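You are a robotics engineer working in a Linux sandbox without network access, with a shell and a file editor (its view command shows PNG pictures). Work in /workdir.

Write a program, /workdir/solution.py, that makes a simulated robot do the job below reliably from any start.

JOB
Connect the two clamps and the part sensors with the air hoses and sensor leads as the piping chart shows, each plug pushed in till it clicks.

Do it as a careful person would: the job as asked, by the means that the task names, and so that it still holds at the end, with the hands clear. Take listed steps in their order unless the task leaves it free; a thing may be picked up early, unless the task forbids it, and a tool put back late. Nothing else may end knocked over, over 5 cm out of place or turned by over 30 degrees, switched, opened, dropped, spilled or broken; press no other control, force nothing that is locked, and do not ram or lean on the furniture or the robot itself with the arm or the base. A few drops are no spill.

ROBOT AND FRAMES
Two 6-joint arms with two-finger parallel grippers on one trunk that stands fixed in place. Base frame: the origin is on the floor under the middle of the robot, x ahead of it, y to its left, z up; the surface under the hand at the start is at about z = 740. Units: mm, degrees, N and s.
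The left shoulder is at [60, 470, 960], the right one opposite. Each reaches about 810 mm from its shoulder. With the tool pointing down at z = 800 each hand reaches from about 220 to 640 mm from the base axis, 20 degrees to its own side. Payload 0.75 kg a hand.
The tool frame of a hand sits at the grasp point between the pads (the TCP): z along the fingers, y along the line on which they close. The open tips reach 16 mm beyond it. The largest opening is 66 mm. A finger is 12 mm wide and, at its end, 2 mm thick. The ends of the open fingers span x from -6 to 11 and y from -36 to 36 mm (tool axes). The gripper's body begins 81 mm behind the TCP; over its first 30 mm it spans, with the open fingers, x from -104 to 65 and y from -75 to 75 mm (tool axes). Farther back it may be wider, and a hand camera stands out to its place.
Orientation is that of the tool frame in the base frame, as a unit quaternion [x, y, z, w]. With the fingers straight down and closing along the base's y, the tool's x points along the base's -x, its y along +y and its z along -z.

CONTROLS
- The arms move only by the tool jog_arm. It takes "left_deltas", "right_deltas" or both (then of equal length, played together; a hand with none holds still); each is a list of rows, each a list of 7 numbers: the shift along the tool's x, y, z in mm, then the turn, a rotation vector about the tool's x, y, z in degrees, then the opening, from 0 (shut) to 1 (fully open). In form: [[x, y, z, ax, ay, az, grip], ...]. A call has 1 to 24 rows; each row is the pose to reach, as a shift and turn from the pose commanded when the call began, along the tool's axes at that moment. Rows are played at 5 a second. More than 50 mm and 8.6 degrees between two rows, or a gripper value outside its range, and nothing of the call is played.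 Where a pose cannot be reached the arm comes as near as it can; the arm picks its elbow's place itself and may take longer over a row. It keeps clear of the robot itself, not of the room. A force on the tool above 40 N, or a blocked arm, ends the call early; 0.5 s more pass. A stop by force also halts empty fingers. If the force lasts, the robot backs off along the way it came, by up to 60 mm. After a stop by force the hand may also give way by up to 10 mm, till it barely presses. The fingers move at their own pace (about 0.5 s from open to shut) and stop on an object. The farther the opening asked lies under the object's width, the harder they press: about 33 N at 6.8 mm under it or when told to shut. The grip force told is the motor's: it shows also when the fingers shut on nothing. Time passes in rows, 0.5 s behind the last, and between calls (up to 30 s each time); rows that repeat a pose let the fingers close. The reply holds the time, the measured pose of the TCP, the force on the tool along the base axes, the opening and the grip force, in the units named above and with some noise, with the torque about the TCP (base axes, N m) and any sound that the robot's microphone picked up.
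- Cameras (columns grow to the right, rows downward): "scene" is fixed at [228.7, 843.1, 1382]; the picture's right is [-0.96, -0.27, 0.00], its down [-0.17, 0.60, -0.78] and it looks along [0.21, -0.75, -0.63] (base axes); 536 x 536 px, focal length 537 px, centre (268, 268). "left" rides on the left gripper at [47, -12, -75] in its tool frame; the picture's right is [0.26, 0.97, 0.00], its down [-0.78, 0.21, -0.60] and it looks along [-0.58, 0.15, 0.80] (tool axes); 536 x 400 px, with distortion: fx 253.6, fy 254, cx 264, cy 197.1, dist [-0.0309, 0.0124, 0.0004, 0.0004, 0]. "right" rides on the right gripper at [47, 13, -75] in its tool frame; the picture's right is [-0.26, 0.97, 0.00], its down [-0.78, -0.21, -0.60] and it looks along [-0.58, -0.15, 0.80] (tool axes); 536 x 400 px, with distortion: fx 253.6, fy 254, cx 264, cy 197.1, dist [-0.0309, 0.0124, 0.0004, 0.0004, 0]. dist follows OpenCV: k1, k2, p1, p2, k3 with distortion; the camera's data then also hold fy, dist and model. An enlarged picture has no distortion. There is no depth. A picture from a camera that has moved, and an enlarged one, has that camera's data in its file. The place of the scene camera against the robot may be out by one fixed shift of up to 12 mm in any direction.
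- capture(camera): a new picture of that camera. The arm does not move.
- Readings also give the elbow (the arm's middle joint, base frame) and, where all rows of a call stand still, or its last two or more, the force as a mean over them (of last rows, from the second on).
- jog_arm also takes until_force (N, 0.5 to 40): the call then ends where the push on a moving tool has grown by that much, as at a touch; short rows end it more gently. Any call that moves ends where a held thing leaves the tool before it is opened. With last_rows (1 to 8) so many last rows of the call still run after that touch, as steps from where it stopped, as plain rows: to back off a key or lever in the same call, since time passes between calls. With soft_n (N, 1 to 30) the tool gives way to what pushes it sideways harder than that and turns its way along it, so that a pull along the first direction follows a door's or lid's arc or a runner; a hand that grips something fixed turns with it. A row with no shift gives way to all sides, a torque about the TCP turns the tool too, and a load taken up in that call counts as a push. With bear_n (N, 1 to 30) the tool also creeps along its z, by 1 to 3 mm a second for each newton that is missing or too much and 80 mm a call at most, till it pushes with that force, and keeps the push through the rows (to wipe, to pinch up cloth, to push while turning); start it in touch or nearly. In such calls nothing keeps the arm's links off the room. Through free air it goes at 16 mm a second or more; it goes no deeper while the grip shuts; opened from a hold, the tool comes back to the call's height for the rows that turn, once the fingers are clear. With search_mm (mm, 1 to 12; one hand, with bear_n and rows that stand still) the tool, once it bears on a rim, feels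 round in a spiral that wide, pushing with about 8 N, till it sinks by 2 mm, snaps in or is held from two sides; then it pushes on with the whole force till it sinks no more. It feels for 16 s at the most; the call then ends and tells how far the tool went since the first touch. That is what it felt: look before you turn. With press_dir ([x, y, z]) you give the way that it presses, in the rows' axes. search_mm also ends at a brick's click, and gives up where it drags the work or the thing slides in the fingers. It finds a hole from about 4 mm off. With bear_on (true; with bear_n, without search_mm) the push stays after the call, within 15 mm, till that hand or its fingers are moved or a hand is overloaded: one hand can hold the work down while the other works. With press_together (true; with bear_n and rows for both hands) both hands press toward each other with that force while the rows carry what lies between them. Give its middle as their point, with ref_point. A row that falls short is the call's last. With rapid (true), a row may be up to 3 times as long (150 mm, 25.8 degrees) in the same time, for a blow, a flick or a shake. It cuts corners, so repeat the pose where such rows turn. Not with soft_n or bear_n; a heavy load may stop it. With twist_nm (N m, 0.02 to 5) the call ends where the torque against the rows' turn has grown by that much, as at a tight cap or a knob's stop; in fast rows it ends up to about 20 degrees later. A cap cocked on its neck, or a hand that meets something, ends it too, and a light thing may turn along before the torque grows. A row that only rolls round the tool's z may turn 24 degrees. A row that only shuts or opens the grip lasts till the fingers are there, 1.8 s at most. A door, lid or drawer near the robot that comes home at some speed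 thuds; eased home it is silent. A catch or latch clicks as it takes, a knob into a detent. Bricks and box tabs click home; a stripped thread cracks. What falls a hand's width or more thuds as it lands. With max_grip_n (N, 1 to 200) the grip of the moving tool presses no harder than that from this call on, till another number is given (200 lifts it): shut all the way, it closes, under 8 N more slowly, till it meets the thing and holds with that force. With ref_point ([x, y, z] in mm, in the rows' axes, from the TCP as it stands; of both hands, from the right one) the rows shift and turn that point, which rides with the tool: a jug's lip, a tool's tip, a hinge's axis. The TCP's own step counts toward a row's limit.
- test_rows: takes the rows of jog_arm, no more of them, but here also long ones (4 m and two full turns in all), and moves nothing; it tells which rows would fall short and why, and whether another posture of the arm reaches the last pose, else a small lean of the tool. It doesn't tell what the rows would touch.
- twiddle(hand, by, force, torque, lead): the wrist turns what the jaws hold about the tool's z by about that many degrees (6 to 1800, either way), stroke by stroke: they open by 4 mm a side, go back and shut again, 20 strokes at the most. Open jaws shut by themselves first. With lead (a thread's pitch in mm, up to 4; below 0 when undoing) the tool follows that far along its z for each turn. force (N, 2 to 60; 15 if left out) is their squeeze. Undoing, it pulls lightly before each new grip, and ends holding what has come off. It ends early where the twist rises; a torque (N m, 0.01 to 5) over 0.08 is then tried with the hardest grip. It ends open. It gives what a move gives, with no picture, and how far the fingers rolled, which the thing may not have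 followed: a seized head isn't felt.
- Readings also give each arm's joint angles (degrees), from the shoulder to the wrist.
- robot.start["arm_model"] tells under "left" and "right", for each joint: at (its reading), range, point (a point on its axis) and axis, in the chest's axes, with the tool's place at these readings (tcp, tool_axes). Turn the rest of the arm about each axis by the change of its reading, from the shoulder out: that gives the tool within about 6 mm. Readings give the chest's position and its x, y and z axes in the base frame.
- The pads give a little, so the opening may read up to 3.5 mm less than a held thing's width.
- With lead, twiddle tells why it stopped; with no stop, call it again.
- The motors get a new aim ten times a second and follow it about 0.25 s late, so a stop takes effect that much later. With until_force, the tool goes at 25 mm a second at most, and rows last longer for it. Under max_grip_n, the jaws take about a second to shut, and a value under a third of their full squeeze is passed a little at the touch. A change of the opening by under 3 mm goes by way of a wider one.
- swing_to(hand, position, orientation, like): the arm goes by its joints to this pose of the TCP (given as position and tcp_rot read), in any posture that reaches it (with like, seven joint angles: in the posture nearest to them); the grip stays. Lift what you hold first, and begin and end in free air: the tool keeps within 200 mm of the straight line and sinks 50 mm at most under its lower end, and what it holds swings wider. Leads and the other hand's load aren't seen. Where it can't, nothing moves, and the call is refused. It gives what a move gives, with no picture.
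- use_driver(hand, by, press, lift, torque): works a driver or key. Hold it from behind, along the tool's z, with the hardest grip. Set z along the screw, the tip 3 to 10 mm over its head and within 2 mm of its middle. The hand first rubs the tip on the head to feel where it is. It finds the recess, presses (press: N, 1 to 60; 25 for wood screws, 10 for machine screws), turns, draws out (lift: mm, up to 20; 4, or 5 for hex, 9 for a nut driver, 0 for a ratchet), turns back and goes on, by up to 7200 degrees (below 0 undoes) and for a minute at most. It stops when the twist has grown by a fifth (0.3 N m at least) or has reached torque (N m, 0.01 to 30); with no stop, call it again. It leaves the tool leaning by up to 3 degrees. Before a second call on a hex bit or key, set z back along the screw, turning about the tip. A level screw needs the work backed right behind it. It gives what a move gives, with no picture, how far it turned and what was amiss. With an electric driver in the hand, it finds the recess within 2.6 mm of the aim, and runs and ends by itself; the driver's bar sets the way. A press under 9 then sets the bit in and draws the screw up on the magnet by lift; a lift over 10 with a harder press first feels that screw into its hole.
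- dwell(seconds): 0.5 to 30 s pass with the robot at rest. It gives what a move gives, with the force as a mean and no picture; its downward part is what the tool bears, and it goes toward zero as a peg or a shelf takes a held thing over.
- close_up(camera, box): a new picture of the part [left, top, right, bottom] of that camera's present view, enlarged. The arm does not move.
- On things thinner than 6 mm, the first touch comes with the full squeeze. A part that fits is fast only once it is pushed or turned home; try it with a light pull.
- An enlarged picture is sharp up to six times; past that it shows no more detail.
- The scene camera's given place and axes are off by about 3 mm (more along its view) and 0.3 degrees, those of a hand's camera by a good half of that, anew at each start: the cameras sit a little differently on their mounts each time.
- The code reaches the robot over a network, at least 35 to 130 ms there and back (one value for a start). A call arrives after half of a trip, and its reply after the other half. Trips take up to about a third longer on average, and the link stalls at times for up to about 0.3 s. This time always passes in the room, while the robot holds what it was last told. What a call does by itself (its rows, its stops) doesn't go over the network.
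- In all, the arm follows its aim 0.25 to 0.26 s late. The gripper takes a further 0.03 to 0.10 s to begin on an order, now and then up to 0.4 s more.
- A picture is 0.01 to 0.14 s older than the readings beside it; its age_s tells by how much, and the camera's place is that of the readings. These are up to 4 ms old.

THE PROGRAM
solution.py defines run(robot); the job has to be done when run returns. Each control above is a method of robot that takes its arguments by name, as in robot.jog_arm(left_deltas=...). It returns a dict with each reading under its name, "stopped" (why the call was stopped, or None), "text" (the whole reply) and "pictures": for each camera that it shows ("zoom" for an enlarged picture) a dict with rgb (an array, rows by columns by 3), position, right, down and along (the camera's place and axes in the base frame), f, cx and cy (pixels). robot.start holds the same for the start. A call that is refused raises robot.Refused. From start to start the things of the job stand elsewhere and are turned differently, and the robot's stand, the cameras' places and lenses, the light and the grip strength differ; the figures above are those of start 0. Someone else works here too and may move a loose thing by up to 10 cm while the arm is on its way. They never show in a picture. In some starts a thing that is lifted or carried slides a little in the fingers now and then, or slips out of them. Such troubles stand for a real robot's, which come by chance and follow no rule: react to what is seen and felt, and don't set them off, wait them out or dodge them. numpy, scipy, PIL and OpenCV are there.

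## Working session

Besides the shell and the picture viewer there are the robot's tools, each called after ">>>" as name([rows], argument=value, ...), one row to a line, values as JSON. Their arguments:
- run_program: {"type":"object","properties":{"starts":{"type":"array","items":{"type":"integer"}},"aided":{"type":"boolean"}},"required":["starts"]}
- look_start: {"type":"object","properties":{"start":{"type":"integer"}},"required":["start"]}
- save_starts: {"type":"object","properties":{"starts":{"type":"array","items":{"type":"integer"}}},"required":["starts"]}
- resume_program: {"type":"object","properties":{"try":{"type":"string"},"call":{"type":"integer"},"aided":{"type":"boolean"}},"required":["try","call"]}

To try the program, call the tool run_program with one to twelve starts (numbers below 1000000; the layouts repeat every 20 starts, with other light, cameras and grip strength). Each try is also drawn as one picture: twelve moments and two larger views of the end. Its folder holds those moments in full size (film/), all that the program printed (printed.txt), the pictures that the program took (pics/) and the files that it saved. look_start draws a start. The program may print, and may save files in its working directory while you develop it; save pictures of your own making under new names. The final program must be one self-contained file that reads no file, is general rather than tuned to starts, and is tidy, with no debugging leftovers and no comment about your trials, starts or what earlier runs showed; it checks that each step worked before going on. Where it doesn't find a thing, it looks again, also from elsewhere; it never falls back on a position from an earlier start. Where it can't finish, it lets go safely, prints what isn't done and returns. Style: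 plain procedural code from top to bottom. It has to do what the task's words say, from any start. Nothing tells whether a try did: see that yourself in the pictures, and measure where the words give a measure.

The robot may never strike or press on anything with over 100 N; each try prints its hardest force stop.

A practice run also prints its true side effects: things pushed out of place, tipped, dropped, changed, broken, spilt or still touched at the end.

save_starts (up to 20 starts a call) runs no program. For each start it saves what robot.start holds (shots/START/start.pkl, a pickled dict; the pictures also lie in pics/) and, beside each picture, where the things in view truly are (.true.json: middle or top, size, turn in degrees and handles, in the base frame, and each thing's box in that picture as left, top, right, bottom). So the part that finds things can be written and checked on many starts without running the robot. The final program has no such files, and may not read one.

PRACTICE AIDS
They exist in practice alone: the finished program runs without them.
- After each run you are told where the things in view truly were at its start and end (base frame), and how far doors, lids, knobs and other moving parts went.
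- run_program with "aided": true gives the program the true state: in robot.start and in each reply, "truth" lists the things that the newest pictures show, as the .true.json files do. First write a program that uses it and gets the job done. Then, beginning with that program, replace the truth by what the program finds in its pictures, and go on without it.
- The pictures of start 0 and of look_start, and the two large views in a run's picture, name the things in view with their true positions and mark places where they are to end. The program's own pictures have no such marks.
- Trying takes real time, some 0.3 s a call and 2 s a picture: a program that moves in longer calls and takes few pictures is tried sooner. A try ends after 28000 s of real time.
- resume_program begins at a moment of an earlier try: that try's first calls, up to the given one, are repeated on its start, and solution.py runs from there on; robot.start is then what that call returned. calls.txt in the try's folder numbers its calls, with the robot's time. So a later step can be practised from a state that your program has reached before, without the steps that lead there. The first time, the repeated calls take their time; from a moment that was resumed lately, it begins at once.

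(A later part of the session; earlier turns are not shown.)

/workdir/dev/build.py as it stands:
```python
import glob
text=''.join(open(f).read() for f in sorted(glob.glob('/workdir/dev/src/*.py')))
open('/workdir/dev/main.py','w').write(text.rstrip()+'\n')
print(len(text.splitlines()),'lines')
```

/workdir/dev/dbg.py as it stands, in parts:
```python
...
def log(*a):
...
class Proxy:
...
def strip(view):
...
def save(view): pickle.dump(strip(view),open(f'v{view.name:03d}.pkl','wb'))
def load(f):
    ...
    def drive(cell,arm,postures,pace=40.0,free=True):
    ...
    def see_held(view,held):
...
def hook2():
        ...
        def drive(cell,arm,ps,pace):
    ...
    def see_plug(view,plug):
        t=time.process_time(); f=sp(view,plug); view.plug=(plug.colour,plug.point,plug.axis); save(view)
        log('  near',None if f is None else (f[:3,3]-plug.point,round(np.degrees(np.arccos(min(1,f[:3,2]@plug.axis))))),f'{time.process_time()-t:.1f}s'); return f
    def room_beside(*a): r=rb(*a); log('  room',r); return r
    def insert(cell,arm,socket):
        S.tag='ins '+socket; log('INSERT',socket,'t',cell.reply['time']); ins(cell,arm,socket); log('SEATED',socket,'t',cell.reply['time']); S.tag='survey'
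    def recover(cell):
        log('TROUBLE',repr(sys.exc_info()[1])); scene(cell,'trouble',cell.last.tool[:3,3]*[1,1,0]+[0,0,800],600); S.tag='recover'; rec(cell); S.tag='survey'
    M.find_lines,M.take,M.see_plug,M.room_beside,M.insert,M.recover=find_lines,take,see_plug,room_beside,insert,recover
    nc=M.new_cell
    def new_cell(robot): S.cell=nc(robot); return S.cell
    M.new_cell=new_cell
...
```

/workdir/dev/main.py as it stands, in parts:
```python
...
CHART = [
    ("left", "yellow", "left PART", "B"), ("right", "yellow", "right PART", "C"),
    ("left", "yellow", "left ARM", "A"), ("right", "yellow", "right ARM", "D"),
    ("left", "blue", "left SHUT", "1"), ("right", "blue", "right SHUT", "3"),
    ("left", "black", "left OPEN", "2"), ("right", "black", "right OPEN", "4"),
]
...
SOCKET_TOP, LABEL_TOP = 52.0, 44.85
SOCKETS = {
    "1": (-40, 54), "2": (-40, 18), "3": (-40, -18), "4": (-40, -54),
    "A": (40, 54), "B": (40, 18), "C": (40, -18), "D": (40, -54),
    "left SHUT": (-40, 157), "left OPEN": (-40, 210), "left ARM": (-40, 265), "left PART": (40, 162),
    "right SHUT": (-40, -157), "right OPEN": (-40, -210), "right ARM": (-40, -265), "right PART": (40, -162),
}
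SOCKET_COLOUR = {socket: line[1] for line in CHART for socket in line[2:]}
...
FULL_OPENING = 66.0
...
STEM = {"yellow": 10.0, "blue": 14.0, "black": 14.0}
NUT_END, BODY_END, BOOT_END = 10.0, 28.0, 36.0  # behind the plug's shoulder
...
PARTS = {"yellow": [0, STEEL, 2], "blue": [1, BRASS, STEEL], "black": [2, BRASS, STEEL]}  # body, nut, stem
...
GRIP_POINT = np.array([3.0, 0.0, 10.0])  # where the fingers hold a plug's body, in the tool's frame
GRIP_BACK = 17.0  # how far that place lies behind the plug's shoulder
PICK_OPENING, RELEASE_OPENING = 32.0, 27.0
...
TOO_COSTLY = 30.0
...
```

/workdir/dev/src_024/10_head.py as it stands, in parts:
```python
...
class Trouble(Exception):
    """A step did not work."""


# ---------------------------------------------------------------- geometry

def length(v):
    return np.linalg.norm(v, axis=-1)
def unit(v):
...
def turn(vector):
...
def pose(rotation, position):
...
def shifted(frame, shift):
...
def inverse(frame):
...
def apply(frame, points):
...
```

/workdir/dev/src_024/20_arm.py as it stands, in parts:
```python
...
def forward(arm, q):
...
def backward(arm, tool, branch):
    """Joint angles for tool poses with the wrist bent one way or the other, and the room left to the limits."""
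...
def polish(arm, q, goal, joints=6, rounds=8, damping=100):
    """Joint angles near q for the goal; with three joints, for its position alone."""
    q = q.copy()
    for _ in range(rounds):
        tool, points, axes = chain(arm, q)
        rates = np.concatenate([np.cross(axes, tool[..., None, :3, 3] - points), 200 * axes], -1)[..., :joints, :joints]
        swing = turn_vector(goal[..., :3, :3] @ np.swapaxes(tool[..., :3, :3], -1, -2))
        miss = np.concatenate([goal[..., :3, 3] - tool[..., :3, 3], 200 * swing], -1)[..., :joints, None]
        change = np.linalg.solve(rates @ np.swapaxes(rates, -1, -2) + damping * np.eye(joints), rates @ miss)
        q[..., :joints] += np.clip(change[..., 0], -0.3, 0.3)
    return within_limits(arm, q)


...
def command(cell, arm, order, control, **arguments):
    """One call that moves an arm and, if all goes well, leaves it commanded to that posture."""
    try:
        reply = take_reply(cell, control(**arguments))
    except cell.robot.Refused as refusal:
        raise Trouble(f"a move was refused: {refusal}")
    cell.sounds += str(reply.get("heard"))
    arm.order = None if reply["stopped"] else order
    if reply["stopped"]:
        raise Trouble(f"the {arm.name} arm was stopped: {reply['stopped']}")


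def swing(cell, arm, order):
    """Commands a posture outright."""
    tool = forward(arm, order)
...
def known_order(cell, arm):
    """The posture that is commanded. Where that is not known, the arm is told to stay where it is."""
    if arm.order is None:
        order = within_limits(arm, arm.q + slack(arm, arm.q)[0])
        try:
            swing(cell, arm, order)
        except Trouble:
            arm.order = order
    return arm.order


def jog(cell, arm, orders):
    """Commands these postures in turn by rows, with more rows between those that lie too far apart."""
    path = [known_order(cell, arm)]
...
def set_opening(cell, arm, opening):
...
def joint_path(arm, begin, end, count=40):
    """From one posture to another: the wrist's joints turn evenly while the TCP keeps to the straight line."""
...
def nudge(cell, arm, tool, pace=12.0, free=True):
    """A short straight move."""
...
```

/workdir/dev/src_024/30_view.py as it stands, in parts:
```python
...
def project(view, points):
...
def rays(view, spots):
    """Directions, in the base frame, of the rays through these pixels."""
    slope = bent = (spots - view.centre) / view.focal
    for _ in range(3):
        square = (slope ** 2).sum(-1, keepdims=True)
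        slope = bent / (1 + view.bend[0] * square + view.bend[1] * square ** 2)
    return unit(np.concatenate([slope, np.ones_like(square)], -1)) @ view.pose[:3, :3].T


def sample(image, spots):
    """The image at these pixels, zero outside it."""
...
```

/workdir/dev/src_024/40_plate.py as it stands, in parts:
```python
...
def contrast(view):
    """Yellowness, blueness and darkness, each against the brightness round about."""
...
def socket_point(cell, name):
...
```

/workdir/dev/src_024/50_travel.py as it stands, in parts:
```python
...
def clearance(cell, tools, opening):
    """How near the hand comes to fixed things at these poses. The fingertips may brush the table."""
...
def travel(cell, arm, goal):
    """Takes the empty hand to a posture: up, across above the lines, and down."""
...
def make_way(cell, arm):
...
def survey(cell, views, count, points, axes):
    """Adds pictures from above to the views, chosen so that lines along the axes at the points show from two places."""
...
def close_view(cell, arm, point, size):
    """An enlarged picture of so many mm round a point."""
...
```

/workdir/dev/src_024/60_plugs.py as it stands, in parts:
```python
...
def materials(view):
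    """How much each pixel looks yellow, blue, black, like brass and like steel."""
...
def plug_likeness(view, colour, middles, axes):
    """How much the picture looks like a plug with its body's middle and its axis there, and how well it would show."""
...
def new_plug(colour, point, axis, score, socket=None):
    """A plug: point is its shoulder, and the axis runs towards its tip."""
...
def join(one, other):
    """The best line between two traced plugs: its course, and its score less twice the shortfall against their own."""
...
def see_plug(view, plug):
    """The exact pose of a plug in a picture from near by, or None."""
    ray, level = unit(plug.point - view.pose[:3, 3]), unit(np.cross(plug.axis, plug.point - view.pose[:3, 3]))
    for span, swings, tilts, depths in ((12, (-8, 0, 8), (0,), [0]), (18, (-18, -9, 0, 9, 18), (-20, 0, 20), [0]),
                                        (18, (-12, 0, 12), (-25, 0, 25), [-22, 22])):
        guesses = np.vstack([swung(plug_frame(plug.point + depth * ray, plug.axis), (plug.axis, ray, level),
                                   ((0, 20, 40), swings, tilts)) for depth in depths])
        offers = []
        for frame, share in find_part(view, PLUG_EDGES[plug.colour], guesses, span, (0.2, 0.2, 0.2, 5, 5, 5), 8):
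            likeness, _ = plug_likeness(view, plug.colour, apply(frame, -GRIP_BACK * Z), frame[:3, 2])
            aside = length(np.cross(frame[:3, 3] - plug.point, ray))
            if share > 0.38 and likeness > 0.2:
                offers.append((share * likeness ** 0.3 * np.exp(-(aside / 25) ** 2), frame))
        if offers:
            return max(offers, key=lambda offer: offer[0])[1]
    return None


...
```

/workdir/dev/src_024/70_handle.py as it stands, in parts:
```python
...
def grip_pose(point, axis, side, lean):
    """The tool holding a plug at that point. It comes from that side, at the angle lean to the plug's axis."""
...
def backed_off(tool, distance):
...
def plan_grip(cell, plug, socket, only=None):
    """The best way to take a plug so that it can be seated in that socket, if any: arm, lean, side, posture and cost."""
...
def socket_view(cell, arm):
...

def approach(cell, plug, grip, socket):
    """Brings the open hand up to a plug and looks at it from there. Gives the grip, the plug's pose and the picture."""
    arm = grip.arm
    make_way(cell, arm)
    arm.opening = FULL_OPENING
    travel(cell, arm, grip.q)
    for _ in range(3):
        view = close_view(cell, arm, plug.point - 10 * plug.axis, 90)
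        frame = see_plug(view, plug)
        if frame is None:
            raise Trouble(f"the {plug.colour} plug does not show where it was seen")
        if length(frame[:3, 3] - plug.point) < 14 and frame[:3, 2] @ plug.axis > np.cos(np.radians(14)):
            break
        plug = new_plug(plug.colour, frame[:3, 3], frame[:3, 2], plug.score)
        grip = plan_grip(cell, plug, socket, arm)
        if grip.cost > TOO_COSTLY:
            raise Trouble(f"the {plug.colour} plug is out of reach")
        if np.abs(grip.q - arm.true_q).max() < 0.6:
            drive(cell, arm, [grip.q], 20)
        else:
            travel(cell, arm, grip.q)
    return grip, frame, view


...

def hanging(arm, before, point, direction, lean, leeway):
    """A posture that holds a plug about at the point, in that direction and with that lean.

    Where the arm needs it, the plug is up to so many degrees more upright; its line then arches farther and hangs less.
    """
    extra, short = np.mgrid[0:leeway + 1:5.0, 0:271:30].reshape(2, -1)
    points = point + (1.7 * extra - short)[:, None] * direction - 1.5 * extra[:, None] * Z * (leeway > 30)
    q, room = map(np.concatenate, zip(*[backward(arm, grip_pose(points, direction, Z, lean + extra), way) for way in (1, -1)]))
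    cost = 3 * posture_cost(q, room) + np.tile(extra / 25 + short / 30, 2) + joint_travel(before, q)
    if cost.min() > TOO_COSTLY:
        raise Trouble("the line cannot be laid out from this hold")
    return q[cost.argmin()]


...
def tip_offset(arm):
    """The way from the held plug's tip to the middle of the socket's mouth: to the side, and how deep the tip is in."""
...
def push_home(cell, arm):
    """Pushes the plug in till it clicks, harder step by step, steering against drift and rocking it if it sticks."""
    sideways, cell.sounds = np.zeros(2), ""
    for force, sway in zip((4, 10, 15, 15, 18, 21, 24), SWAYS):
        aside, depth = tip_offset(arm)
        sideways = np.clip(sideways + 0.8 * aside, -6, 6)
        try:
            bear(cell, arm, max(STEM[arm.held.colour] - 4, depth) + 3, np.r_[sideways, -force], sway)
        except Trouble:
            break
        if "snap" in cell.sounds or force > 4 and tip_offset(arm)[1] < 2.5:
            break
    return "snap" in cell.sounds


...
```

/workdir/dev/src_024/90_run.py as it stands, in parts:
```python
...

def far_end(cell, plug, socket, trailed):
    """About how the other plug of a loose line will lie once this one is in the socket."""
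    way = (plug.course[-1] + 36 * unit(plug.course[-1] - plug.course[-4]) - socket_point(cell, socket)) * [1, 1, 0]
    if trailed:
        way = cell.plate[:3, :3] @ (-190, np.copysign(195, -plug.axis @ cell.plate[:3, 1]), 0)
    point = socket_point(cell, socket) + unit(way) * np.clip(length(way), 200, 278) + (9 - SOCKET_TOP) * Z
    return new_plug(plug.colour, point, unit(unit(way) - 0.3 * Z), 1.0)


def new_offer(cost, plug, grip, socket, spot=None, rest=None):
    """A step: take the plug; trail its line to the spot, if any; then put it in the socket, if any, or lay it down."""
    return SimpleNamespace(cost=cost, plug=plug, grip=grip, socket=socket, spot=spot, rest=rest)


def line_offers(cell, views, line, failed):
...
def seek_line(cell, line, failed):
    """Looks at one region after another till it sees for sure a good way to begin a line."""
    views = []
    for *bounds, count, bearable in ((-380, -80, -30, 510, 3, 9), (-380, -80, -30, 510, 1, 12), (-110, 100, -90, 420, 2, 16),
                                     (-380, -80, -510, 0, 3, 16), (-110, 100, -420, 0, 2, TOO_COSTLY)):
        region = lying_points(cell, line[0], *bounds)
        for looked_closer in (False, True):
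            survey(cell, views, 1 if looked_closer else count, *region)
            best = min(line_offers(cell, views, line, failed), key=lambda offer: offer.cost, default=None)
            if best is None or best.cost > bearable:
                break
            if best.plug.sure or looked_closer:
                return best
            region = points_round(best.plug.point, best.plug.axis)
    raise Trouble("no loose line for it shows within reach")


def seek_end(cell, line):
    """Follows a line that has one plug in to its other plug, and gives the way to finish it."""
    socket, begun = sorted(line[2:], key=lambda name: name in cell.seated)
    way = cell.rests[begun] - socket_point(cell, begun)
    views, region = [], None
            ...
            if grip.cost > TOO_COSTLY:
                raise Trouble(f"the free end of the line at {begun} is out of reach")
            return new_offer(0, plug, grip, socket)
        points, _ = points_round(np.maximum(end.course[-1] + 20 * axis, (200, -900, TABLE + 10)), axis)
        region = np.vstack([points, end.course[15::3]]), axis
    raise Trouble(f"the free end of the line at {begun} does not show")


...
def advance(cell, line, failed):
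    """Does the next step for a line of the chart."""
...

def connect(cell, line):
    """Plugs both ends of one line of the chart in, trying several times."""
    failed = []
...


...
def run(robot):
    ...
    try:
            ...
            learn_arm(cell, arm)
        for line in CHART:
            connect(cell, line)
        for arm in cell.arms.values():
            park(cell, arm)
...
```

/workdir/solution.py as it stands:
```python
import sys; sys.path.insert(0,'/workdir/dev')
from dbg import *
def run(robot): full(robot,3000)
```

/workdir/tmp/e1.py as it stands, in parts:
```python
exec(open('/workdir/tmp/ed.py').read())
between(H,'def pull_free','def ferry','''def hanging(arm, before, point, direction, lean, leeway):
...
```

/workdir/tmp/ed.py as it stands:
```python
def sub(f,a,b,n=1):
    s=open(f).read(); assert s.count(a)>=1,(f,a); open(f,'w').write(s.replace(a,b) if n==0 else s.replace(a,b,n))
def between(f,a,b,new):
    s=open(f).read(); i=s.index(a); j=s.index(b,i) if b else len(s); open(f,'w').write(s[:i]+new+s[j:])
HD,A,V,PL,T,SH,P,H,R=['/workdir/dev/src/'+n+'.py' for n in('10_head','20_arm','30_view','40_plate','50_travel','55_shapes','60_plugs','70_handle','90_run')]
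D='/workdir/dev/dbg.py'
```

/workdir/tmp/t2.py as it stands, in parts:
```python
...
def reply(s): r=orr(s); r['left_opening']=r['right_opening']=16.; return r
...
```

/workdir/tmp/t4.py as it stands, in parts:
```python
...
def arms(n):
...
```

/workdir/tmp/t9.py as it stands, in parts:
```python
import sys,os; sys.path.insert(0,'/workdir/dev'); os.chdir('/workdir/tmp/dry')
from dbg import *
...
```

```bash
cd /workdir && cat > tmp/land.py <<'EOF'
import sys,re,glob
for f in sorted(glob.glob(f'/workdir/runs/{sys.argv[1]}_start*/log.txt')):
    seated=[];out=[];pull=''
    pairs={'left PART':'B','right PART':'C','left ARM':'A','right ARM':'D','left SHUT':'1','right SHUT':'3','left OPEN':'2','right OPEN':'4'}; pairs.update({v:k for k,v in pairs.items()})
    v0=0
    for l in open(f):
        v=int(l.split()[1][1:]) if l.startswith('[c') else 0
        m=re.search(r'TAKE (.*?) (\[.*?\]) (\[.*?\]) cost ([\d.]+) (\w)',l)
        if m:
            second=pairs.get(m[1]) in seated
            out.append(('\n  ' if not second else ' => ')+f"{m[1]} {m[2].replace(' ','')} {m[3].replace(' ','') if second else ''} c{m[4]}{m[5]} n{v-v0}")
        if 'PULL' in l: out.append(' PULL'+l.split('PULL')[1].strip().replace(' ',''))
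        if 'TROUBLE' in l: out.append(' !!'); v0=v
        m=re.search(r'SEATED (.*) t',l)
        if m: seated.append(m[1]); v0=v
    print(f.split('/')[-2],''.join(out))
EOF
python3 tmp/land.py 024
```

```text
024_start0 
  left PART [-138,483,10]  c1.9l n13 PULL[-150,-33,9] => B [-134,-30,10] [-0.81,-0.38,-0.44] c1.6l n2
  right PART [-202,-11,10]  c2.2r n3 PULL[-150,-357,9] => C [-84,-401,8] [-0.59,-0.7,-0.39] c1.9r n2
  left ARM [-121,7,9]  c2.3l n3 !!
  left ARM [-100,383,10]  c2.2l n3 => A [-119,17,11] [-0.49,-0.64,-0.6] c1.4l n2
  right ARM [-91,-110,9]  c3.4r n3 => D [-209,-466,11] [-0.74,-0.53,-0.42] c2.1r n2
  left SHUT [-248,475,9]  c2.4l n3 PULL[-230,-38,9] => 1 [-90,-75,12] [-0.3,-0.72,-0.62] c6.7r n4
  right SHUT [-244,-315,9]  c3.6r n3 => 3 [-188,28,13] [-0.62,0.5,-0.6] c1.1l n3
  left OPEN [-209,54,13]  c1.7l n3 => 2 [-165,413,12] [-0.6,0.65,-0.47] c2.3l n2
  right OPEN [-253,-28,11]  c2.4r n3 => 4 [-171,-393,13] [-0.52,-0.5,-0.69] c2.1r n2
024_start11 
  left PART [-128,67,9]  c1.6l n13 => B [-102,390,11] [-0.63,0.63,-0.45] c3.4l n2
  right PART [-130,29,9]  c2.0r n3 PULL[-150,-357,9] => C [-142,-375,11] [-0.66,-0.63,-0.42] c1.9r n2 !! => C [-141,-371,9] [-0.72,-0.54,-0.43] c1.9r n2
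  left ARM [-190,53,9]  c2.0l n3 => A [-169,464,10] [-0.88,0.3,-0.38] c2.4l n2
  D [-142,-490,7]  c2.2r n4 => right ARM [-216,23,9] [-0.84,0.25,-0.47] c2.1r n2
  left SHUT [-270,77,7]  c2.1l n3 => 1 [-217,337,13] [-0.64,0.56,-0.52] c1.6l n2
  right SHUT [-272,-10,10]  c2.2r n3 => 3 [-218,-325,13] [-0.59,-0.53,-0.61] c1.8r n2
  left OPEN [-213,423,9]  c1.8l n3 => 2 [-183,16,15] [-0.6,-0.56,-0.57] c1.8r n2
  right OPEN [-207,-5,10]  c1.6r n3 => 4 [-78,-448,18] [-0.24,-0.8,-0.55] c1.8r n4
024_start13 
  left PART [-139,379,9]  c1.8l n13 PULL[-150,-33,9] => B [-151,-48,10] [-0.67,-0.62,-0.4] c1.3r n2
  right PART [-162,35,8]  c1.8r n3 PULL[-150,-357,9] => C [-90,-381,11] [-0.71,-0.52,-0.46] c2.2r n2
  left ARM [-105,92,9]  c3.0l n3 => A [-89,508,8] [-0.62,0.63,-0.47] c2.0l n2
  right ARM [-121,-100,9]  c1.8r n3 => D [-41,-509,9] [-0.48,-0.68,-0.55] c1.8r n2
  left SHUT [-253,52,10]  c2.8l n3 => 1 [-177,364,16] [-0.46,0.63,-0.63] c1.9l n2
  right SHUT [-258,-22,10]  c3.9r n3 => 3 [-200,-351,13] [-0.59,-0.54,-0.6] c1.9r n2
  left OPEN [-219,114,12]  c1.7l n3 => 2 [-61,439,19] [-0.16,0.68,-0.72] c2.4l n3
  right OPEN [-199,-100,12]  c1.6r n3 => 4 [-110,-442,16] [-0.31,-0.71,-0.63] c2.0r n2
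024_start14 
  left PART [-126,50,9]  c1.6l n13 => B [-74,405,9] [-0.7,0.65,-0.3] c3.0l n2
  right PART [-158,-11,10]  c2.1r n3 => C [-132,-371,11] [-0.69,-0.57,-0.45] c1.9r n2
  left ARM [-169,38,10]  c2.0l n3 PULL[-230,460,9] => A [-177,492,9] [-0.57,0.63,-0.54] c2.6l n2
  right ARM [-111,-399,9]  c1.6r n3 PULL[-230,-70,9] => D [-242,-78,9] [-0.77,0.48,-0.42] c1.7r n2
  left SHUT [-137,467,11]  c1.9l n4 PULL[-230,-38,9] => 1 [-153,-45,14] [-0.5,-0.59,-0.63] c1.6r n2
  right SHUT [-253,-478,11]  c2.1r n3 PULL[-230,38,9] => 3 [-141,52,14] [-0.49,0.54,-0.69] c1.2r n2
  left OPEN [-304,156,11]  c1.8l n3 => 2 [-131,434,12] [-0.4,0.7,-0.59] c3.0l n2
  right OPEN [-224,-28,11]  c1.7r n3 => 4 [-178,-403,12] [-0.58,-0.54,-0.61] c1.8r n2
024_start17 
  left PART [-122,82,9]  c1.7l n13 PULL[-150,357,9] => B [-154,380,10] [-0.7,0.57,-0.44] c3.5l n2
  right PART [-178,-9,9]  c1.9r n3 => C [-138,-371,10] [-0.61,-0.68,-0.41] c1.9r n2
  left ARM [-162,50,10]  c1.6l n3 PULL[-230,460,9] => A [-222,460,10] [-0.83,0.43,-0.36] c2.3l n2
  right ARM [-93,-81,10]  c3.3r n3 => D [-147,-492,11] [-0.53,-0.59,-0.6] c1.9r n2
  left SHUT [-203,527,9]  c1.8l n4 PULL[-230,-38,9] => 1 [-162,-46,13] [-0.54,-0.53,-0.66] c1.5r n2
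  right SHUT [-285,-15,9]  c4.0r n3 => 3 [-224,-333,11] [-0.63,-0.55,-0.55] c1.7r n2
  left OPEN [-219,54,12]  c2.0l n3 => 2 [-118,427,13] [-0.27,0.68,-0.68] c3.7l n2
  right OPEN [-263,-42,11]  c2.2r n3 => 4 [-156,-417,12] [-0.6,-0.58,-0.55] c1.7r n2
024_start2 
  None [-96,463,10]  c0.4l n13 PULL[-135,50,9]
  left PART [-109,16,11]  c2.6l n18 PULL[-150,357,9] !!
  left PART [-98,393,9]  c2.4l n3 PULL[-150,-33,9] => B [-108,-60,11] [-0.59,-0.58,-0.56] c1.9l n2
  right PART [-134,-36,8]  c1.7r n3 => C [-104,-382,9] [-0.63,-0.58,-0.51] c3.1r n2
  left ARM [-164,42,9]  c1.9l n3 PULL[-230,460,9] => A [-162,504,10] [-0.48,0.71,-0.51] c1.9l n2
  right ARM [-201,34,11]  c2.2r n3 => D [-195,-421,8] [-0.97,0.05,-0.22] c2.3r n3
  left SHUT [-254,99,13]  c1.7l n3 => 1 [-181,361,15] [-0.54,0.62,-0.57] c1.7l n2
  right SHUT [-262,-1,11]  c2.1r n3 !!
  right SHUT [-264,1,11]  c2.1r n3 => 3 [-219,-339,12] [-0.61,-0.56,-0.56] c1.8r n2
  left OPEN [-208,55,11]  c1.7l n3 => 2 [-135,431,12] [-0.49,0.72,-0.5] c2.1l n2
  right OPEN [-218,-56,10]  c2.2r n3 => 4 [-177,-410,13] [-0.48,-0.68,-0.55] c2.0r n2
024_start3 
  left PART [-184,401,7]  c1.7l n13 PULL[-150,-33,9] => B [-125,-1,10] [-0.87,-0.21,-0.44] c1.3r n2
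  right PART [-181,-43,9]  c1.6r n3 PULL[-150,-357,9] => C [-136,-370,10] [-0.61,-0.71,-0.36] c2.0r n2
  left ARM [-136,405,10]  c2.1l n3 PULL[-230,70,9] => A [-249,90,10] [-0.84,-0.39,-0.39] c1.5r n3
  right ARM [-112,-31,8]  c2.0r n3 PULL[-230,-460,9] => D [-228,-458,9] [-0.81,-0.45,-0.36] c1.9r n2
  left SHUT [-149,144,8]  c1.8l n3 => 1 [-79,397,14] [-0.36,0.72,-0.6] c2.0l n2 !! => 1 [-238,237,11] [-0.6,0.45,-0.66] c1.4l n3
  right SHUT [-266,-53,9]  c3.3r n3 => 3 [-138,-374,10] [-0.69,-0.73,-0.04] c5.8r n2 !! => 3 [-136,-372,13] [-0.34,-0.66,-0.66] c1.7r n2
  left OPEN [-226,58,10]  c1.9l n3 => 2 [-144,425,17] [-0.49,0.63,-0.6] c3.9l n2
  4 [-121,-473,9]  c2.1r n3 => right OPEN [-98,172,20] [0.05,0.75,-0.65] c5.0r n11 !! => right OPEN [-96,172,13] [0.05,0.85,-0.53] c3.8r n4
024_start8 
  left PART [-158,65,10]  c2.1l n13 !!
  left PART [-97,42,10]  c3.3l n3 PULL[-150,357,9] => B [-86,400,9] [-0.64,0.68,-0.36] c1.8l n2
  right PART [-106,-58,9]  c2.4r n3 => C [-90,-406,10] [-0.61,-0.72,-0.33] c2.0r n2 !! => C [-78,-402,11] [-0.61,-0.66,-0.44] c2.1r n2
  left ARM [-159,63,11]  c1.9l n3 => A [-155,482,9] [-0.76,0.48,-0.44] c1.9l n2
  right ARM [-179,-4,9]  c1.8r n3 => D [-194,-441,13] [-0.77,-0.2,-0.61] c2.0r n2
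  left SHUT [-271,445,9]  c3.9l n3 PULL[-230,-38,9] => 1 [-227,17,10] [-0.86,-0.44,-0.26] c1.4l n2 !! => 1 [-244,-4,10] [-0.82,-0.56,-0.1] c1.5l n2
  right SHUT [-279,0,9]  c3.9r n3 => 3 [-232,-316,12] [-0.75,-0.5,-0.44] c1.7r n2
  left OPEN [-209,65,9]  c1.8l n3 PULL[-230,405,9] => 2 [-199,386,14] [-0.57,0.51,-0.65] c2.3l n2
  right OPEN [-220,-5,10]  c2.5r n3 => 4 [-171,-417,13] [-0.62,-0.55,-0.56] c2.0r n2
```

```bash
cd /workdir && grep -B4 -A3 "heard pop" runs/0*/log.txt | grep -v "sight" | cut -c1-230 | head -40; python3 tmp/v.py 3 600 024_start14:$(ls runs/024_start14/s*take.png | sed -E 's/.*s0*([0-9]+)_.*/s\1/' | sed -n '1p;5p;6p;9p;10p;13p' | paste -sd,)
```

```text
runs/015_start10/log.txt-[c191 v64 378s]   held 0.57 [34.2 -1.  21. ] [64.8 -1.3] w 14.5
runs/015_start10/log.txt-[c191 v64 378s]   socket 0.74 (array([-0.6,  1.7, -2.7]), 'TIP', array([-1.1,  0.3, -9.7]))
runs/015_start10/log.txt-[c192 v64 380s]   reply jog_arm stopped in row 1 (left hand): the force on the tool passed its limit at 40 N (the readings are from after the stop); the commanded pose is now the measured one | heard None 
runs/015_start10/log.txt-[c192 v64 380s] TROUBLE Trouble('the left arm was stopped: stopped in row 1 (left hand): the force on the tool passed its limit at 40 N (the readings are from after the stop); the commanded pose is now the
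runs/015_start10/log.txt:[c195 v64 388s]   reply jog_arm None | heard pop []
runs/015_start10/log.txt-[c196 v64 389s]   drive left [401.0, 47.0, 1000.0] len 211 err [-2.5, 0.9, -0.3] dq [-0.34, -0.8, 1.35, 0.54, -0.94, -0.11] q [-47.0, 27.0, 66.0, -14.0, 73.0, -134.0] F [6.5, -8.1, 1.3]
runs/015_start10/log.txt-[c198 v65 391s]   drive left [461.0, 207.0, 1000.0] len 171 err [-5.2, 1.8, 3.0] dq [0.28, -0.93, 1.04, -0.75, 0.47, 0.41] q [-19.0, 14.0, 91.0, -40.0, 67.0, -95.0] F [7.3, -3.2, 0.8]
--
runs/019_start0/log.txt-[c219 v65 745s]   socket 0.68 (array([-0.1,  0.7, -1.2]), 'TIP', array([ 0.7,  0.4, -4.4]))
runs/019_start0/log.txt-[c220 v65 745s] TROUBLE Trouble('a move was refused: 31 is not a number from 1 to 30')
runs/019_start0/log.txt-[c222 v65 753s]   drive right [393.0, -11.0, 850.0] len 168 err [9.6, -26.4, -39.4] dq [-2.56, 2.87, 1.48, 0.07, -1.56, 1.62] q [62.0, 38.0, 106.0, -112.0, 32.0, 140.0] F [8.0, 3.8, -5.6]
runs/019_start0/log.txt-[c224 v65 765s]   drive right [363.0, -328.0, 790.0] len 294 err [-3.9, 6.5, -5.6] dq [1.61, 1.75, -1.24, -0.29, 1.5, -1.77] q [34.0, 23.0, 119.0, -17.0, 47.0, -57.0] F [3.6, 4.4, 4.5]
runs/019_start0/log.txt:[c225 v65 768s]   reply jog_arm None | heard pop []
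runs/019_start0/log.txt-[c225 v65 768s]   drive right [363.0, -328.0, 765.0] len 21 err [-5.1, -4.3, -4.9] dq [-0.11, 0.79, 0.23, 0.1, 0.57, -0.51] q [32.0, 26.0, 121.0, -18.0, 42.0, -54.0] F [0.4, 1.6, 3.3]
runs/019_start0/log.txt-[c227 v65 771s]   drive right [357.0, -321.0, 803.0] len 45 err [-3.7, -5.4, -2.7] dq [-0.74, 0.27, 0.36, 0.78, 0.51, -1.59] q [33.0, 20.0, 119.0, -15.0, 50.0, -57.0] F [0.3, -0.9, -5.2]
runs/019_start0/log.txt-[c228 v65 774s]   drive right [477.0, -306.0, 1000.0] len 235 err [-0.3, 5.1, -9.2] dq [0.76, 1.39, -0.3, -0.39, 0.11, 1.33] q [27.0, 32.0, 60.0, -12.0, 106.0, -34.0] F [-9.6, -5.0, -1.6]
--
runs/019_start5/log.txt-[c225 v64 684s] TAKE A [60, 135, 21] [-0.02, 0.12, -0.99] cost 6.1 left 50.0 [-0.47, 0.87, 0.12] t 386.1
runs/019_start5/log.txt-[c226 v64 689s]   drive left [556.0, 168.0, 819.0] len 369 err [1.0, -2.4, -0.7] dq [0.07, 0.57, -0.79, -0.34, 0.83, -0.45] q [-23.0, 39.0, 90.0, -63.0, 28.0, 91.0] F [2.2, -0.3, 1.9]
runs/019_start5/log.txt-[c227 v65 692s]   near None 0.9s
runs/019_start5/log.txt-[c227 v65 692s] TROUBLE Trouble('the yellow plug does not show where it was seen')
runs/019_start5/log.txt:[c230 v65 706s]   reply jog_arm None | heard pop []
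runs/019_start5/log.txt-[c230 v65 706s]   drive left [389.0, 192.0, 865.0] len 176 err [1.2, 1.4, 1.7] dq [0.14, -0.31, 0.06, 0.15, -0.22, -0.55] q [-31.0, 11.0, 130.0, -91.0, 19.0, 115.0] F [5.2, -2.0, -3.3]
runs/019_start5/log.txt-[c231 v65 712s]   drive left [405.0, 415.0, 1000.0] len 259 err [-0.5, -0.7, -3.1] dq [-0.0, 0.0, 0.55, -0.25, -0.64, 0.51] q [-17.0, 8.0, 94.0, 13.0, 92.0, 43.0] F [-5.7, 1.1, -1.6]
```

View /workdir/tmp/a.png

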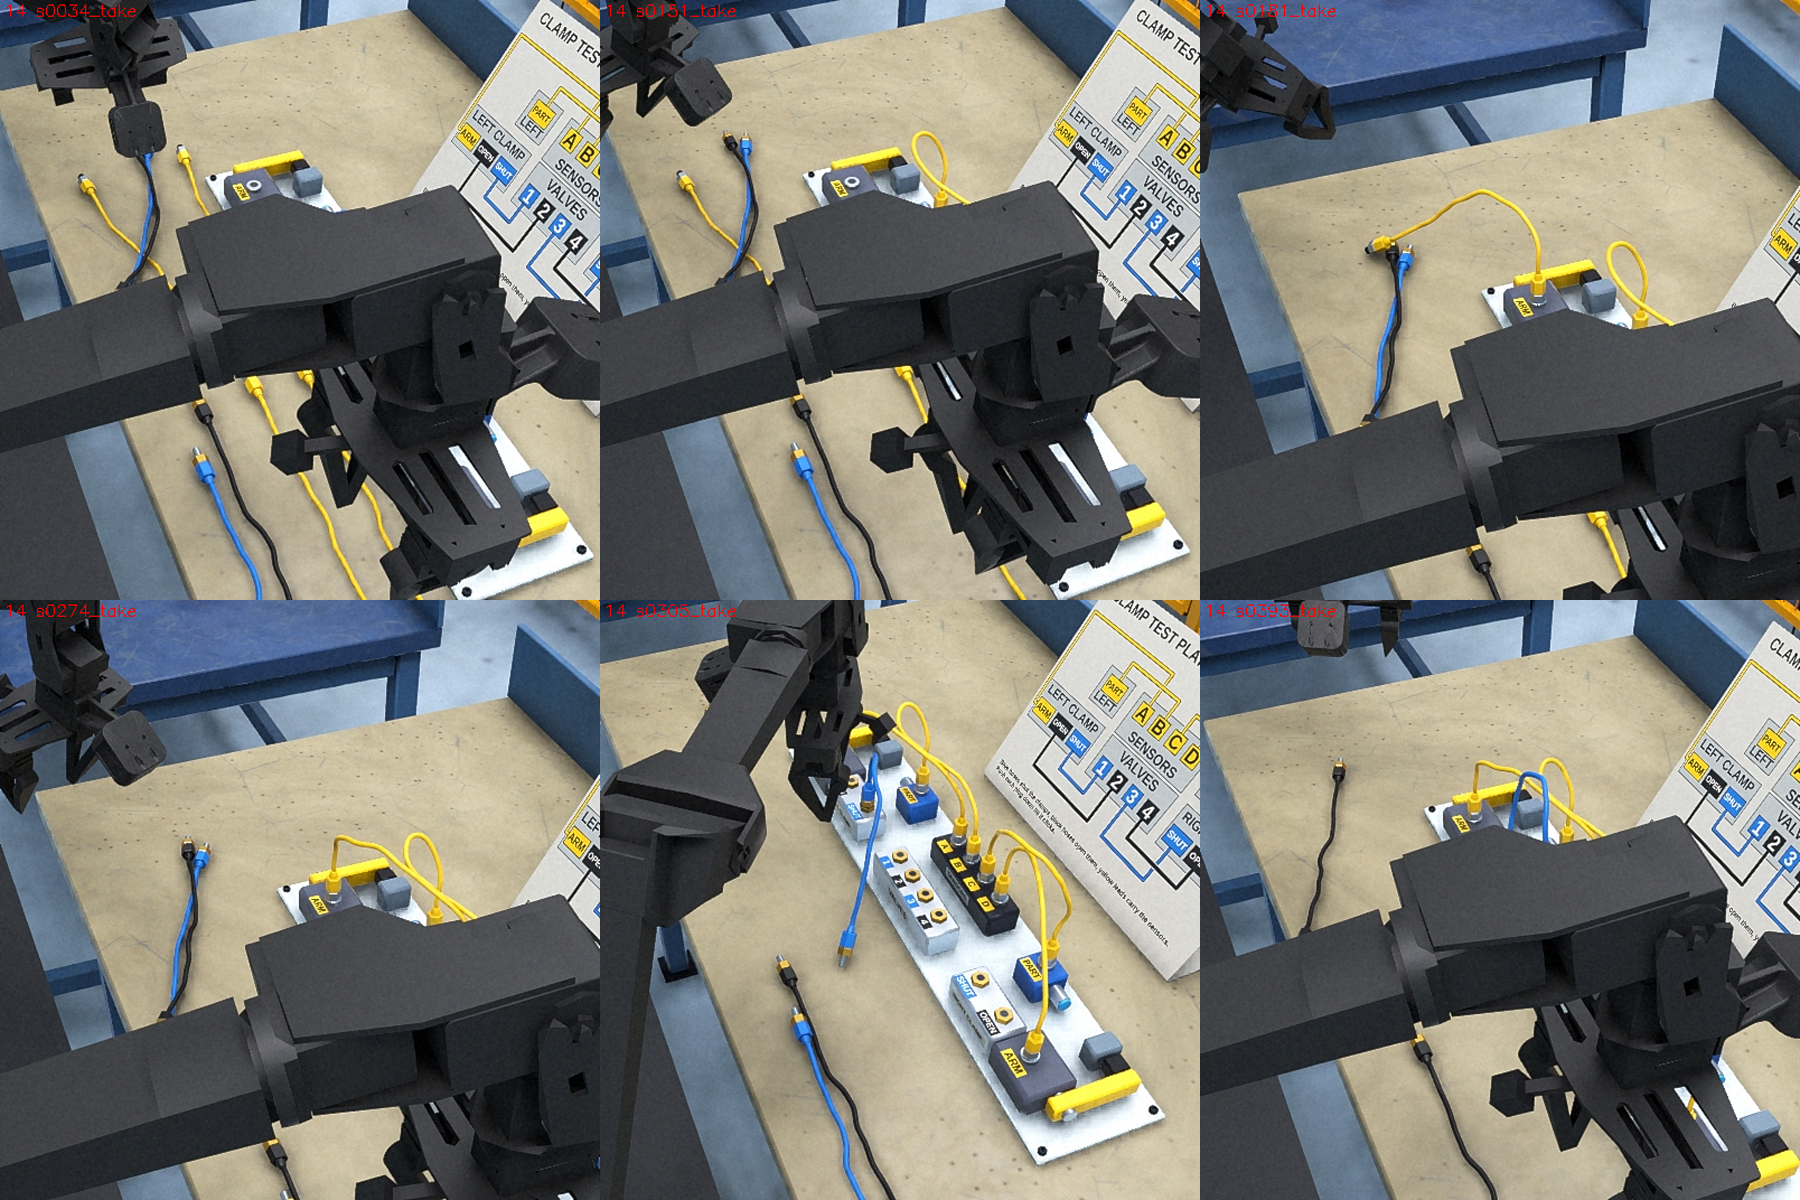

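```bash
cd /workdir && cat > tmp/t10.py <<'EOF'
import sys,glob; sys.path.insert(0,'/workdir/dev')
from dbg import *
rows=[]
ring=turn(np.arange(12)[:,None]*np.pi/6*Z)@X
for run in sorted(glob.glob('/workdir/runs/024_start*')):
    for f in sorted(glob.glob(run+'/v*.pkl'))[10:]:
        v=load(f)
        if v.rgb.shape[:2]!=(400,536) or v.bend[0]==0 or getattr(v,'rims',0)<40: continue
        cell=SimpleNamespace(plate=v.plate); maps=contrast(v)
        for name in SOCKETS:
            p=socket_point(cell,name); c=SOCKET_COLOUR[name]
            l,s=plug_likeness(v,c,p+GRIP_BACK*Z,-Z)
            sp=project(v,p+np.array([2*ring,7.5*ring])); fr=sample(v.free,sp).min()
            b=sample(v.rgb.max(2),sp); hole=b[0].mean()/(np.sort(b[1])[2]+1)
            body=sample(materials(v)[...,PARTS[c][0]],project(v,p+np.array([13,18,23])[:,None,None]*Z+3*ring)).mean()
            nut=sample(materials(v)[...,PARTS[c][1]],project(v,p+2*ring)).mean()
            w=unit(v.pose[:3,3]-p)
            rows.append((int(run.split('start')[1]),v.name,list(SOCKETS).index(name),list(STEM).index(c),name in v.seated,l,s,fr,hole,body,nut,w[2],length(v.pose[:3,3]-p)))
np.save('/workdir/tmp/sock.npy',np.array(rows,float))
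EOF
timeout 500 python3 tmp/t10.py; python3 - <<'EOF'
import numpy as np
np.set_printoptions(precision=2,suppress=True,linewidth=200)
r=np.load('/workdir/tmp/sock.npy'); ok=(r[:,7]>0.9)&(r[:,6]>0.25)&(r[:,12]<480)
for c in range(3):
    for s in (1,0):
        x=r[ok&(r[:,3]==c)&(r[:,4]==s)]; P=[0,1,5,25,50,75,95,99,100]
        print(c,s,len(x),'lik',np.percentile(x[:,5],P),'hole',np.percentile(x[:,8],P),'\n        body',np.percentile(x[:,9],P),'nut',np.percentile(x[:,10],P))
EOF
```

```text
0 1 299 lik [0.03 0.03 0.09 0.24 0.31 0.4  0.52 0.62 0.67] hole [0.67 0.75 0.85 1.03 1.13 1.29 1.59 2.22 2.84] 
        body [0.02 0.12 0.5  1.   1.   1.   1.   1.   1.  ] nut [0.   0.   0.   0.02 0.15 0.5  0.85 0.95 0.99]
0 0 103 lik [0.   0.   0.   0.01 0.01 0.01 0.02 0.02 0.04] hole [0.15 0.17 0.19 0.23 0.29 0.51 0.83 0.98 1.14] 
        body [0.   0.   0.   0.   0.   0.   0.   0.11 0.3 ] nut [0.   0.   0.   0.   0.01 0.93 1.   1.   1.  ]
1 1 123 lik [0.04 0.04 0.1  0.19 0.23 0.26 0.29 0.31 0.32] hole [0.81 0.84 0.94 1.06 1.18 1.36 1.77 2.26 3.64] 
        body [0.19 0.94 1.   1.   1.   1.   1.   1.   1.  ] nut [0.   0.   0.   0.12 0.34 0.69 0.91 0.98 1.  ]
1 0 167 lik [0.   0.   0.   0.   0.01 0.01 0.01 0.03 0.04] hole [0.18 0.19 0.2  0.27 0.31 0.45 0.92 0.99 1.17] 
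        body [0.   0.   0.   0.   0.   0.   0.06 0.5  0.63] nut [0.   0.   0.   0.   0.   0.15 0.52 0.76 1.  ]
2 1 52 lik [0.   0.03 0.09 0.2  0.28 0.32 0.35 0.36 0.36] hole [0.94 0.98 1.06 1.34 1.58 2.18 3.   3.16 3.19] 
        body [0.   0.26 0.98 1.   1.   1.   1.   1.   1.  ] nut [0.   0.01 0.23 0.9  0.99 1.   1.   1.   1.  ]
2 0 235 lik [0.   0.   0.   0.01 0.01 0.01 0.03 0.06 0.08] hole [0.18 0.2  0.21 0.26 0.35 0.47 0.79 1.1  1.46] 
        body [0.   0.   0.   0.   0.   0.05 0.54 0.91 0.98] nut [0.   0.   0.   0.   0.01 0.1  0.66 0.93 1.  ]
```

```bash
cd /workdir && cat > tmp/e2.py <<'EOF'
exec(open('/workdir/tmp/ed.py').read())
sub(A,'''        change = np.linalg.solve(rates @ np.swapaxes(rates, -1, -2) + damping * np.eye(joints), rates @ miss)
''','''        brake = (damping + 150 * length(miss[..., 0]))[..., None, None] * np.eye(joints)
        change = np.linalg.solve(rates @ np.swapaxes(rates, -1, -2) + brake, rates @ miss)
''')
sub(A,'''        raise Trouble(f"the {arm.name} arm was stopped: {reply['stopped']}")
''','''        raise Trouble(f"the {arm.name} arm was stopped: {reply['stopped']}")
    if arm.held is not None and arm.width < 11:
        arm.held = None
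        raise Trouble("the plug has slipped out of the fingers")
''')
sub(HD,'''    """A step did not work."""
''','''    """A step did not work."""


class NotFound(Trouble):
    """A search has shown nothing that can be taken."""
''')
between(H,'def approach','def hanging','''def fitted(cell, grip, frame):
    """The tool pose that gives this grip on a plug with that pose."""
    axis = frame[:3, 2]
    tool = grip_pose(apply(frame, -GRIP_BACK * Z), axis, unit(grip.side - axis * (grip.side @ axis)), np.array(grip.lean))
    return shifted(tool, max(0.0, cell.place[2] + 5 - apply(tool, GRIP_POINT)[2]) * Z)


def approach(cell, plug, grip, socket):
    """Brings the open hand up to a plug and looks at it from there. Gives the grip, the plug's pose and the picture."""
    arm = grip.arm
    make_way(cell, arm)
    arm.opening = FULL_OPENING
    travel(cell, arm, grip.q)
    for _ in range(3):
        view = close_view(cell, arm, plug.point - 10 * plug.axis, 90)
        frame = see_plug(view, plug)
        if frame is None:
            raise Trouble(f"the {plug.colour} plug does not show where it was seen")
        tool = fitted(cell, grip, frame)
        if (length(frame[:3, 3] - plug.point) < 14 and frame[:3, 2] @ plug.axis > np.cos(np.radians(14))
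                and backward(arm, tool, np.sign(grip.q[4]))[1] > 1 and clearance(cell, tool, PICK_OPENING) > -1):
            break
        plug = new_plug(plug.colour, frame[:3, 3], frame[:3, 2], plug.score)
        grip = plan_grip(cell, plug, socket, arm)
        if grip.cost > TOO_COSTLY:
            raise Trouble(f"the {plug.colour} plug is out of reach")
        if np.abs(grip.q - arm.true_q).max() < 0.6:
            drive(cell, arm, [grip.q], 20)
        else:
            travel(cell, arm, grip.q)
    return grip, frame, view


def take(cell, plug, grip, socket):
    """Picks a plug up and checks how it sits in the fingers."""
    grip, frame, view = approach(cell, plug, grip, socket)
    arm, tool = grip.arm, fitted(cell, grip, frame)
    arm.opening = float(np.clip(2 * room_beside(view, frame, tool[:3, 1]) - 8, 23, PICK_OPENING))
    nudge(cell, arm, backed_off(tool, 18))
    nudge(cell, arm, tool, 8, False)
    held = SimpleNamespace(colour=plug.colour, frame=inverse(arm.tool) @ frame, share=1.0, source=arm.true_q)
    held.frame[1, 3] = 0
    set_opening(cell, arm, 0.0)
    if not 12.5 < arm.width < 19.5:
        raise Trouble(f"the fingers closed to {arm.width} mm, not on the plug alone")
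    arm.held = held
    nudge(cell, arm, shifted(arm.tool, 40 * Z), 15)
    if not see_held(socket_view(cell, arm), held):
        raise Trouble("the plug does not show in the fingers")
    return arm


''')
sub(H,'''    sideways, cell.sounds = np.zeros(2), ""
''','''    sideways, stem, cell.sounds = np.zeros(2), STEM[arm.held.colour], cell.sounds.replace("snap", "")
''')
sub(H,'max(STEM[arm.held.colour] - 4, depth) + 3','max(stem - 4, depth) + 3')
sub(H,'''        except Trouble:
            break
        if "snap" in cell.sounds or force > 4 and tip_offset(arm)[1] < 2.5:
            break
''','''        except Trouble:
            if arm.held is None:
                raise
            break
        if "snap" in cell.sounds or force > 4 and not 2.5 < tip_offset(arm)[1] < stem + 5:
            break
''')
sub(P,'(18, (-12, 0, 12), (-25, 0, 25), [-22, 22])):','(18, (-14, 0, 14), (-45, -35, 35, 45), [0]), (18, (-12, 0, 12), (-25, 0, 25), [-22, 22])):')
between(R,'def far_end','def new_offer','''def far_end(cell, plug, socket, trailed):
    """About how the other plug of a loose line will lie once this one is in the socket. It is pushed and dragged."""
    goal, point = socket_point(cell, socket), plug.course[-1] + BOOT_END * unit(plug.course[-1] - plug.course[-4])
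    for hand, longest in np.linspace((*plug.point, 370), (*goal - 75 * cell.plate[:3, 0], 280), 15)[:, :4].reshape(-1, 4)[:, None]:
        pass


''')
between(R,'def far_end','def new_offer','''def far_end(cell, plug, socket, trailed):
    """About how the other plug of a loose line will lie once this one is in the socket. It is pushed and dragged."""
    goal, point = socket_point(cell, socket), plug.course[-1] + BOOT_END * unit(plug.course[-1] - plug.course[-4])
    for hand in np.linspace(plug.point, goal - 75 * cell.plate[:3, 0], 15):
        way = (point - hand) * [1, 1, 0]
        point = hand + unit(way) * np.clip(length(way), 220, 370)
    way = (point - goal) * [1, 1, 0]
    if trailed:
        way = cell.plate[:3, :3] @ (-190, np.copysign(195, -plug.axis @ cell.plate[:3, 1]), 0)
    point = goal + unit(way) * np.clip(length(way), 200, 278) + (9 - SOCKET_TOP) * Z
    return new_plug(plug.colour, point, unit(unit(way) - 0.3 * Z), 1.0)


''')
sub(R,'raise Trouble("no loose line','raise NotFound("no loose line')
sub(R,'raise Trouble(f"the free end of the line at {begun} is out','raise NotFound(f"the free end of the line at {begun} is out')
sub(R,'raise Trouble(f"the free end of the line at {begun} does not','raise NotFound(f"the free end of the line at {begun} does not')
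sub(R,'return new_offer(0, plug, grip, socket)','return new_offer(0, plug, grip, socket, rest=socket_point(cell, begun))')
between(R,'def connect','def new_cell','''def shows_empty(cell, views, name):
    """Whether the socket's dark hole shows in some view, and a plug in none."""
    point, ring = socket_point(cell, name), turn(np.arange(12)[:, None] * np.pi / 6 * Z) @ X
    hole = plug = False
    for view in views:
        spots = project(view, point + np.array([2 * ring, 7.5 * ring]))
        inner, outer = sample(view.rgb.max(2), spots)
        likeness, shown = plug_likeness(view, SOCKET_COLOUR[name], point + GRIP_BACK * Z, -Z)
        hole |= sample(view.free, spots).min() > 0.9 and inner.mean() < 0.55 * np.sort(outer)[2]
        plug |= shown > 0.25 and likeness > 0.12
    return hole and not plug


def check_sockets(cell):
    """Looks over the plate and strikes off any socket that has lost its plug."""
    views, cell.sounds = [], ""
    survey(cell, views, 4, np.array([socket_point(cell, name) for name in SOCKETS]), Z)
    cell.seated = [name for name in cell.seated if not shows_empty(cell, views, name)]


def connect(cell, line):
    """Plugs both ends of one line of the chart in, trying several times."""
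    failed, searches = [], 0
    for _ in range(8):
        try:
            if "pop" in cell.sounds:
                check_sockets(cell)
            if searches == 2 or set(line[2:]) <= set(cell.seated):
                return
            advance(cell, line, failed)
        except Trouble as trouble:
            print(f"{line[2]} to {line[3]}: {trouble}")
            searches += isinstance(trouble, NotFound)
            recover(cell)


''')
sub(R,'''        for line in CHART:
            connect(cell, line)
''','''        for _ in range(3):
            for line in CHART:
                connect(cell, line)
            check_sockets(cell)
            if len(cell.seated) == len(SOCKETS):
                break
''')
sub(D,"    nc=M.new_cell\n","""    se=M.shows_empty
    def shows_empty(cell,views,name):
        r=se(cell,views,name); log('CHECK',name,r,[np.round(plug_likeness(v,SOCKET_COLOUR[name],socket_point(cell,name)+GRIP_BACK*Z,-Z),2).tolist() for v in views]); return r
    M.shows_empty=shows_empty
    nc=M.new_cell
""")
EOF
python3 tmp/e2.py && python3 dev/build.py && timeout 500 python3 tmp/t2.py 0 | tail -5; grep -E "CHECK|TROUBLE" tmp/dry/log.txt | cut -c1-200 | head; cat > tmp/t11.py <<'EOF'
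import sys,os; sys.path.insert(0,'/workdir/dev'); os.chdir('/workdir/tmp/dry')
from dbg import *
st=pickle.load(open('/workdir/shots/0/start.pkl','rb'))
cell=M.new_cell(SimpleNamespace(start=st)); arm=cell.arms['right']
q=np.radians([64,61,40,-21,70,144]); t=forward(arm,q)
for d in (5,15,25,35,60):
    g=shifted(t,d*unit(t[:3,3]-arm.shoulder)); p=polish(arm,q,g); print(d,np.degrees(p).round(),(forward(arm,p)[:3,3]-g[:3,3]).round(1))
rng=np.random.default_rng(0); worst=[]
for k in range(200):
    a=np.radians([rng.uniform(-30,60),rng.uniform(0,40),rng.uniform(70,120),rng.uniform(-90,90),rng.uniform(30,90),rng.uniform(-120,120)]); b=np.radians([rng.uniform(-30,60),rng.uniform(0,40),rng.uniform(70,120),rng.uniform(-90,90),rng.uniform(30,90),rng.uniform(-120,120)])
    P=forward(arm,joint_path(arm,a,b))[:,:3,3]; f,l=forward(arm,np.array([a,b]))[:,:3,3]; worst.append(length(P-np.linspace(f,l,41)[1:]).max())
print(np.percentile(worst,[50,90,99,100]))
EOF
python3 tmp/t11.py
```

```text
1708 lines
right PART to C: the plug does not show in the fingers
Not plugged in: 1, 2, 3, 4, A, D, left SHUT, left OPEN, left ARM, right SHUT, right OPEN, right ARM
rows 1205
[c152 v38 10s] TROUBLE Trouble('the plug does not show in the fingers')
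[c191 v48 12s] CHECK left PART False [[0.0, 0.81], [0.0, 0.77], [0.0, 0.7], [0.0, 0.63]]
[c191 v48 12s] CHECK B False [[0.01, 0.96], [0.0, 0.95], [0.0, 0.89], [0.0, 0.8]]
[c191 v48 12s] CHECK right PART False [[0.0, 0.93], [0.01, 0.64], [0.0, 0.52], [0.0, 0.72]]
[c191 v48 12s] CHECK C False [[0.0, 0.99], [0.0, 0.98], [0.01, 0.95], [0.0, 0.85]]
[c199 v52 13s] CHECK left PART False [[0.0, 0.65], [0.0, 0.87], [0.03, 0.69], [0.0, 0.83]]
[c199 v52 13s] CHECK B False [[0.0, 0.82], [0.0, 0.91], [0.0, 0.85], [0.0, 0.79]]
[c199 v52 13s] CHECK right PART False [[0.01, 0.6], [0.0, 0.78], [0.07, 0.85], [0.0, 0.11]]
[c199 v52 13s] CHECK C False [[0.0, 0.88], [0.04, 0.84], [0.0, 0.89], [0.0, 0.62]]
[c208 v56 13s] CHECK left PART False [[0.0, 0.86], [0.0, 0.81], [0.0, 0.83], [0.0, 0.8]]
5 [ 64.  63.  36. -21.  72. 143.] [-0. -0. -0.]
15 [ 64.  69.  26. -20.  76. 141.] [-0. -0. -0.]
25 [ 64.  70.  13. -20.  82. 139.] [ 4.1  8.3 61.2]
35 [ 64.  70.  12. -20.  80. 139.] [ 2.6  5.2 69.4]
60 [ 63.  70.  12. -20.  76. 139.] [-2.  -4.  81.6]
[0.  0.  0.  0.1]
```

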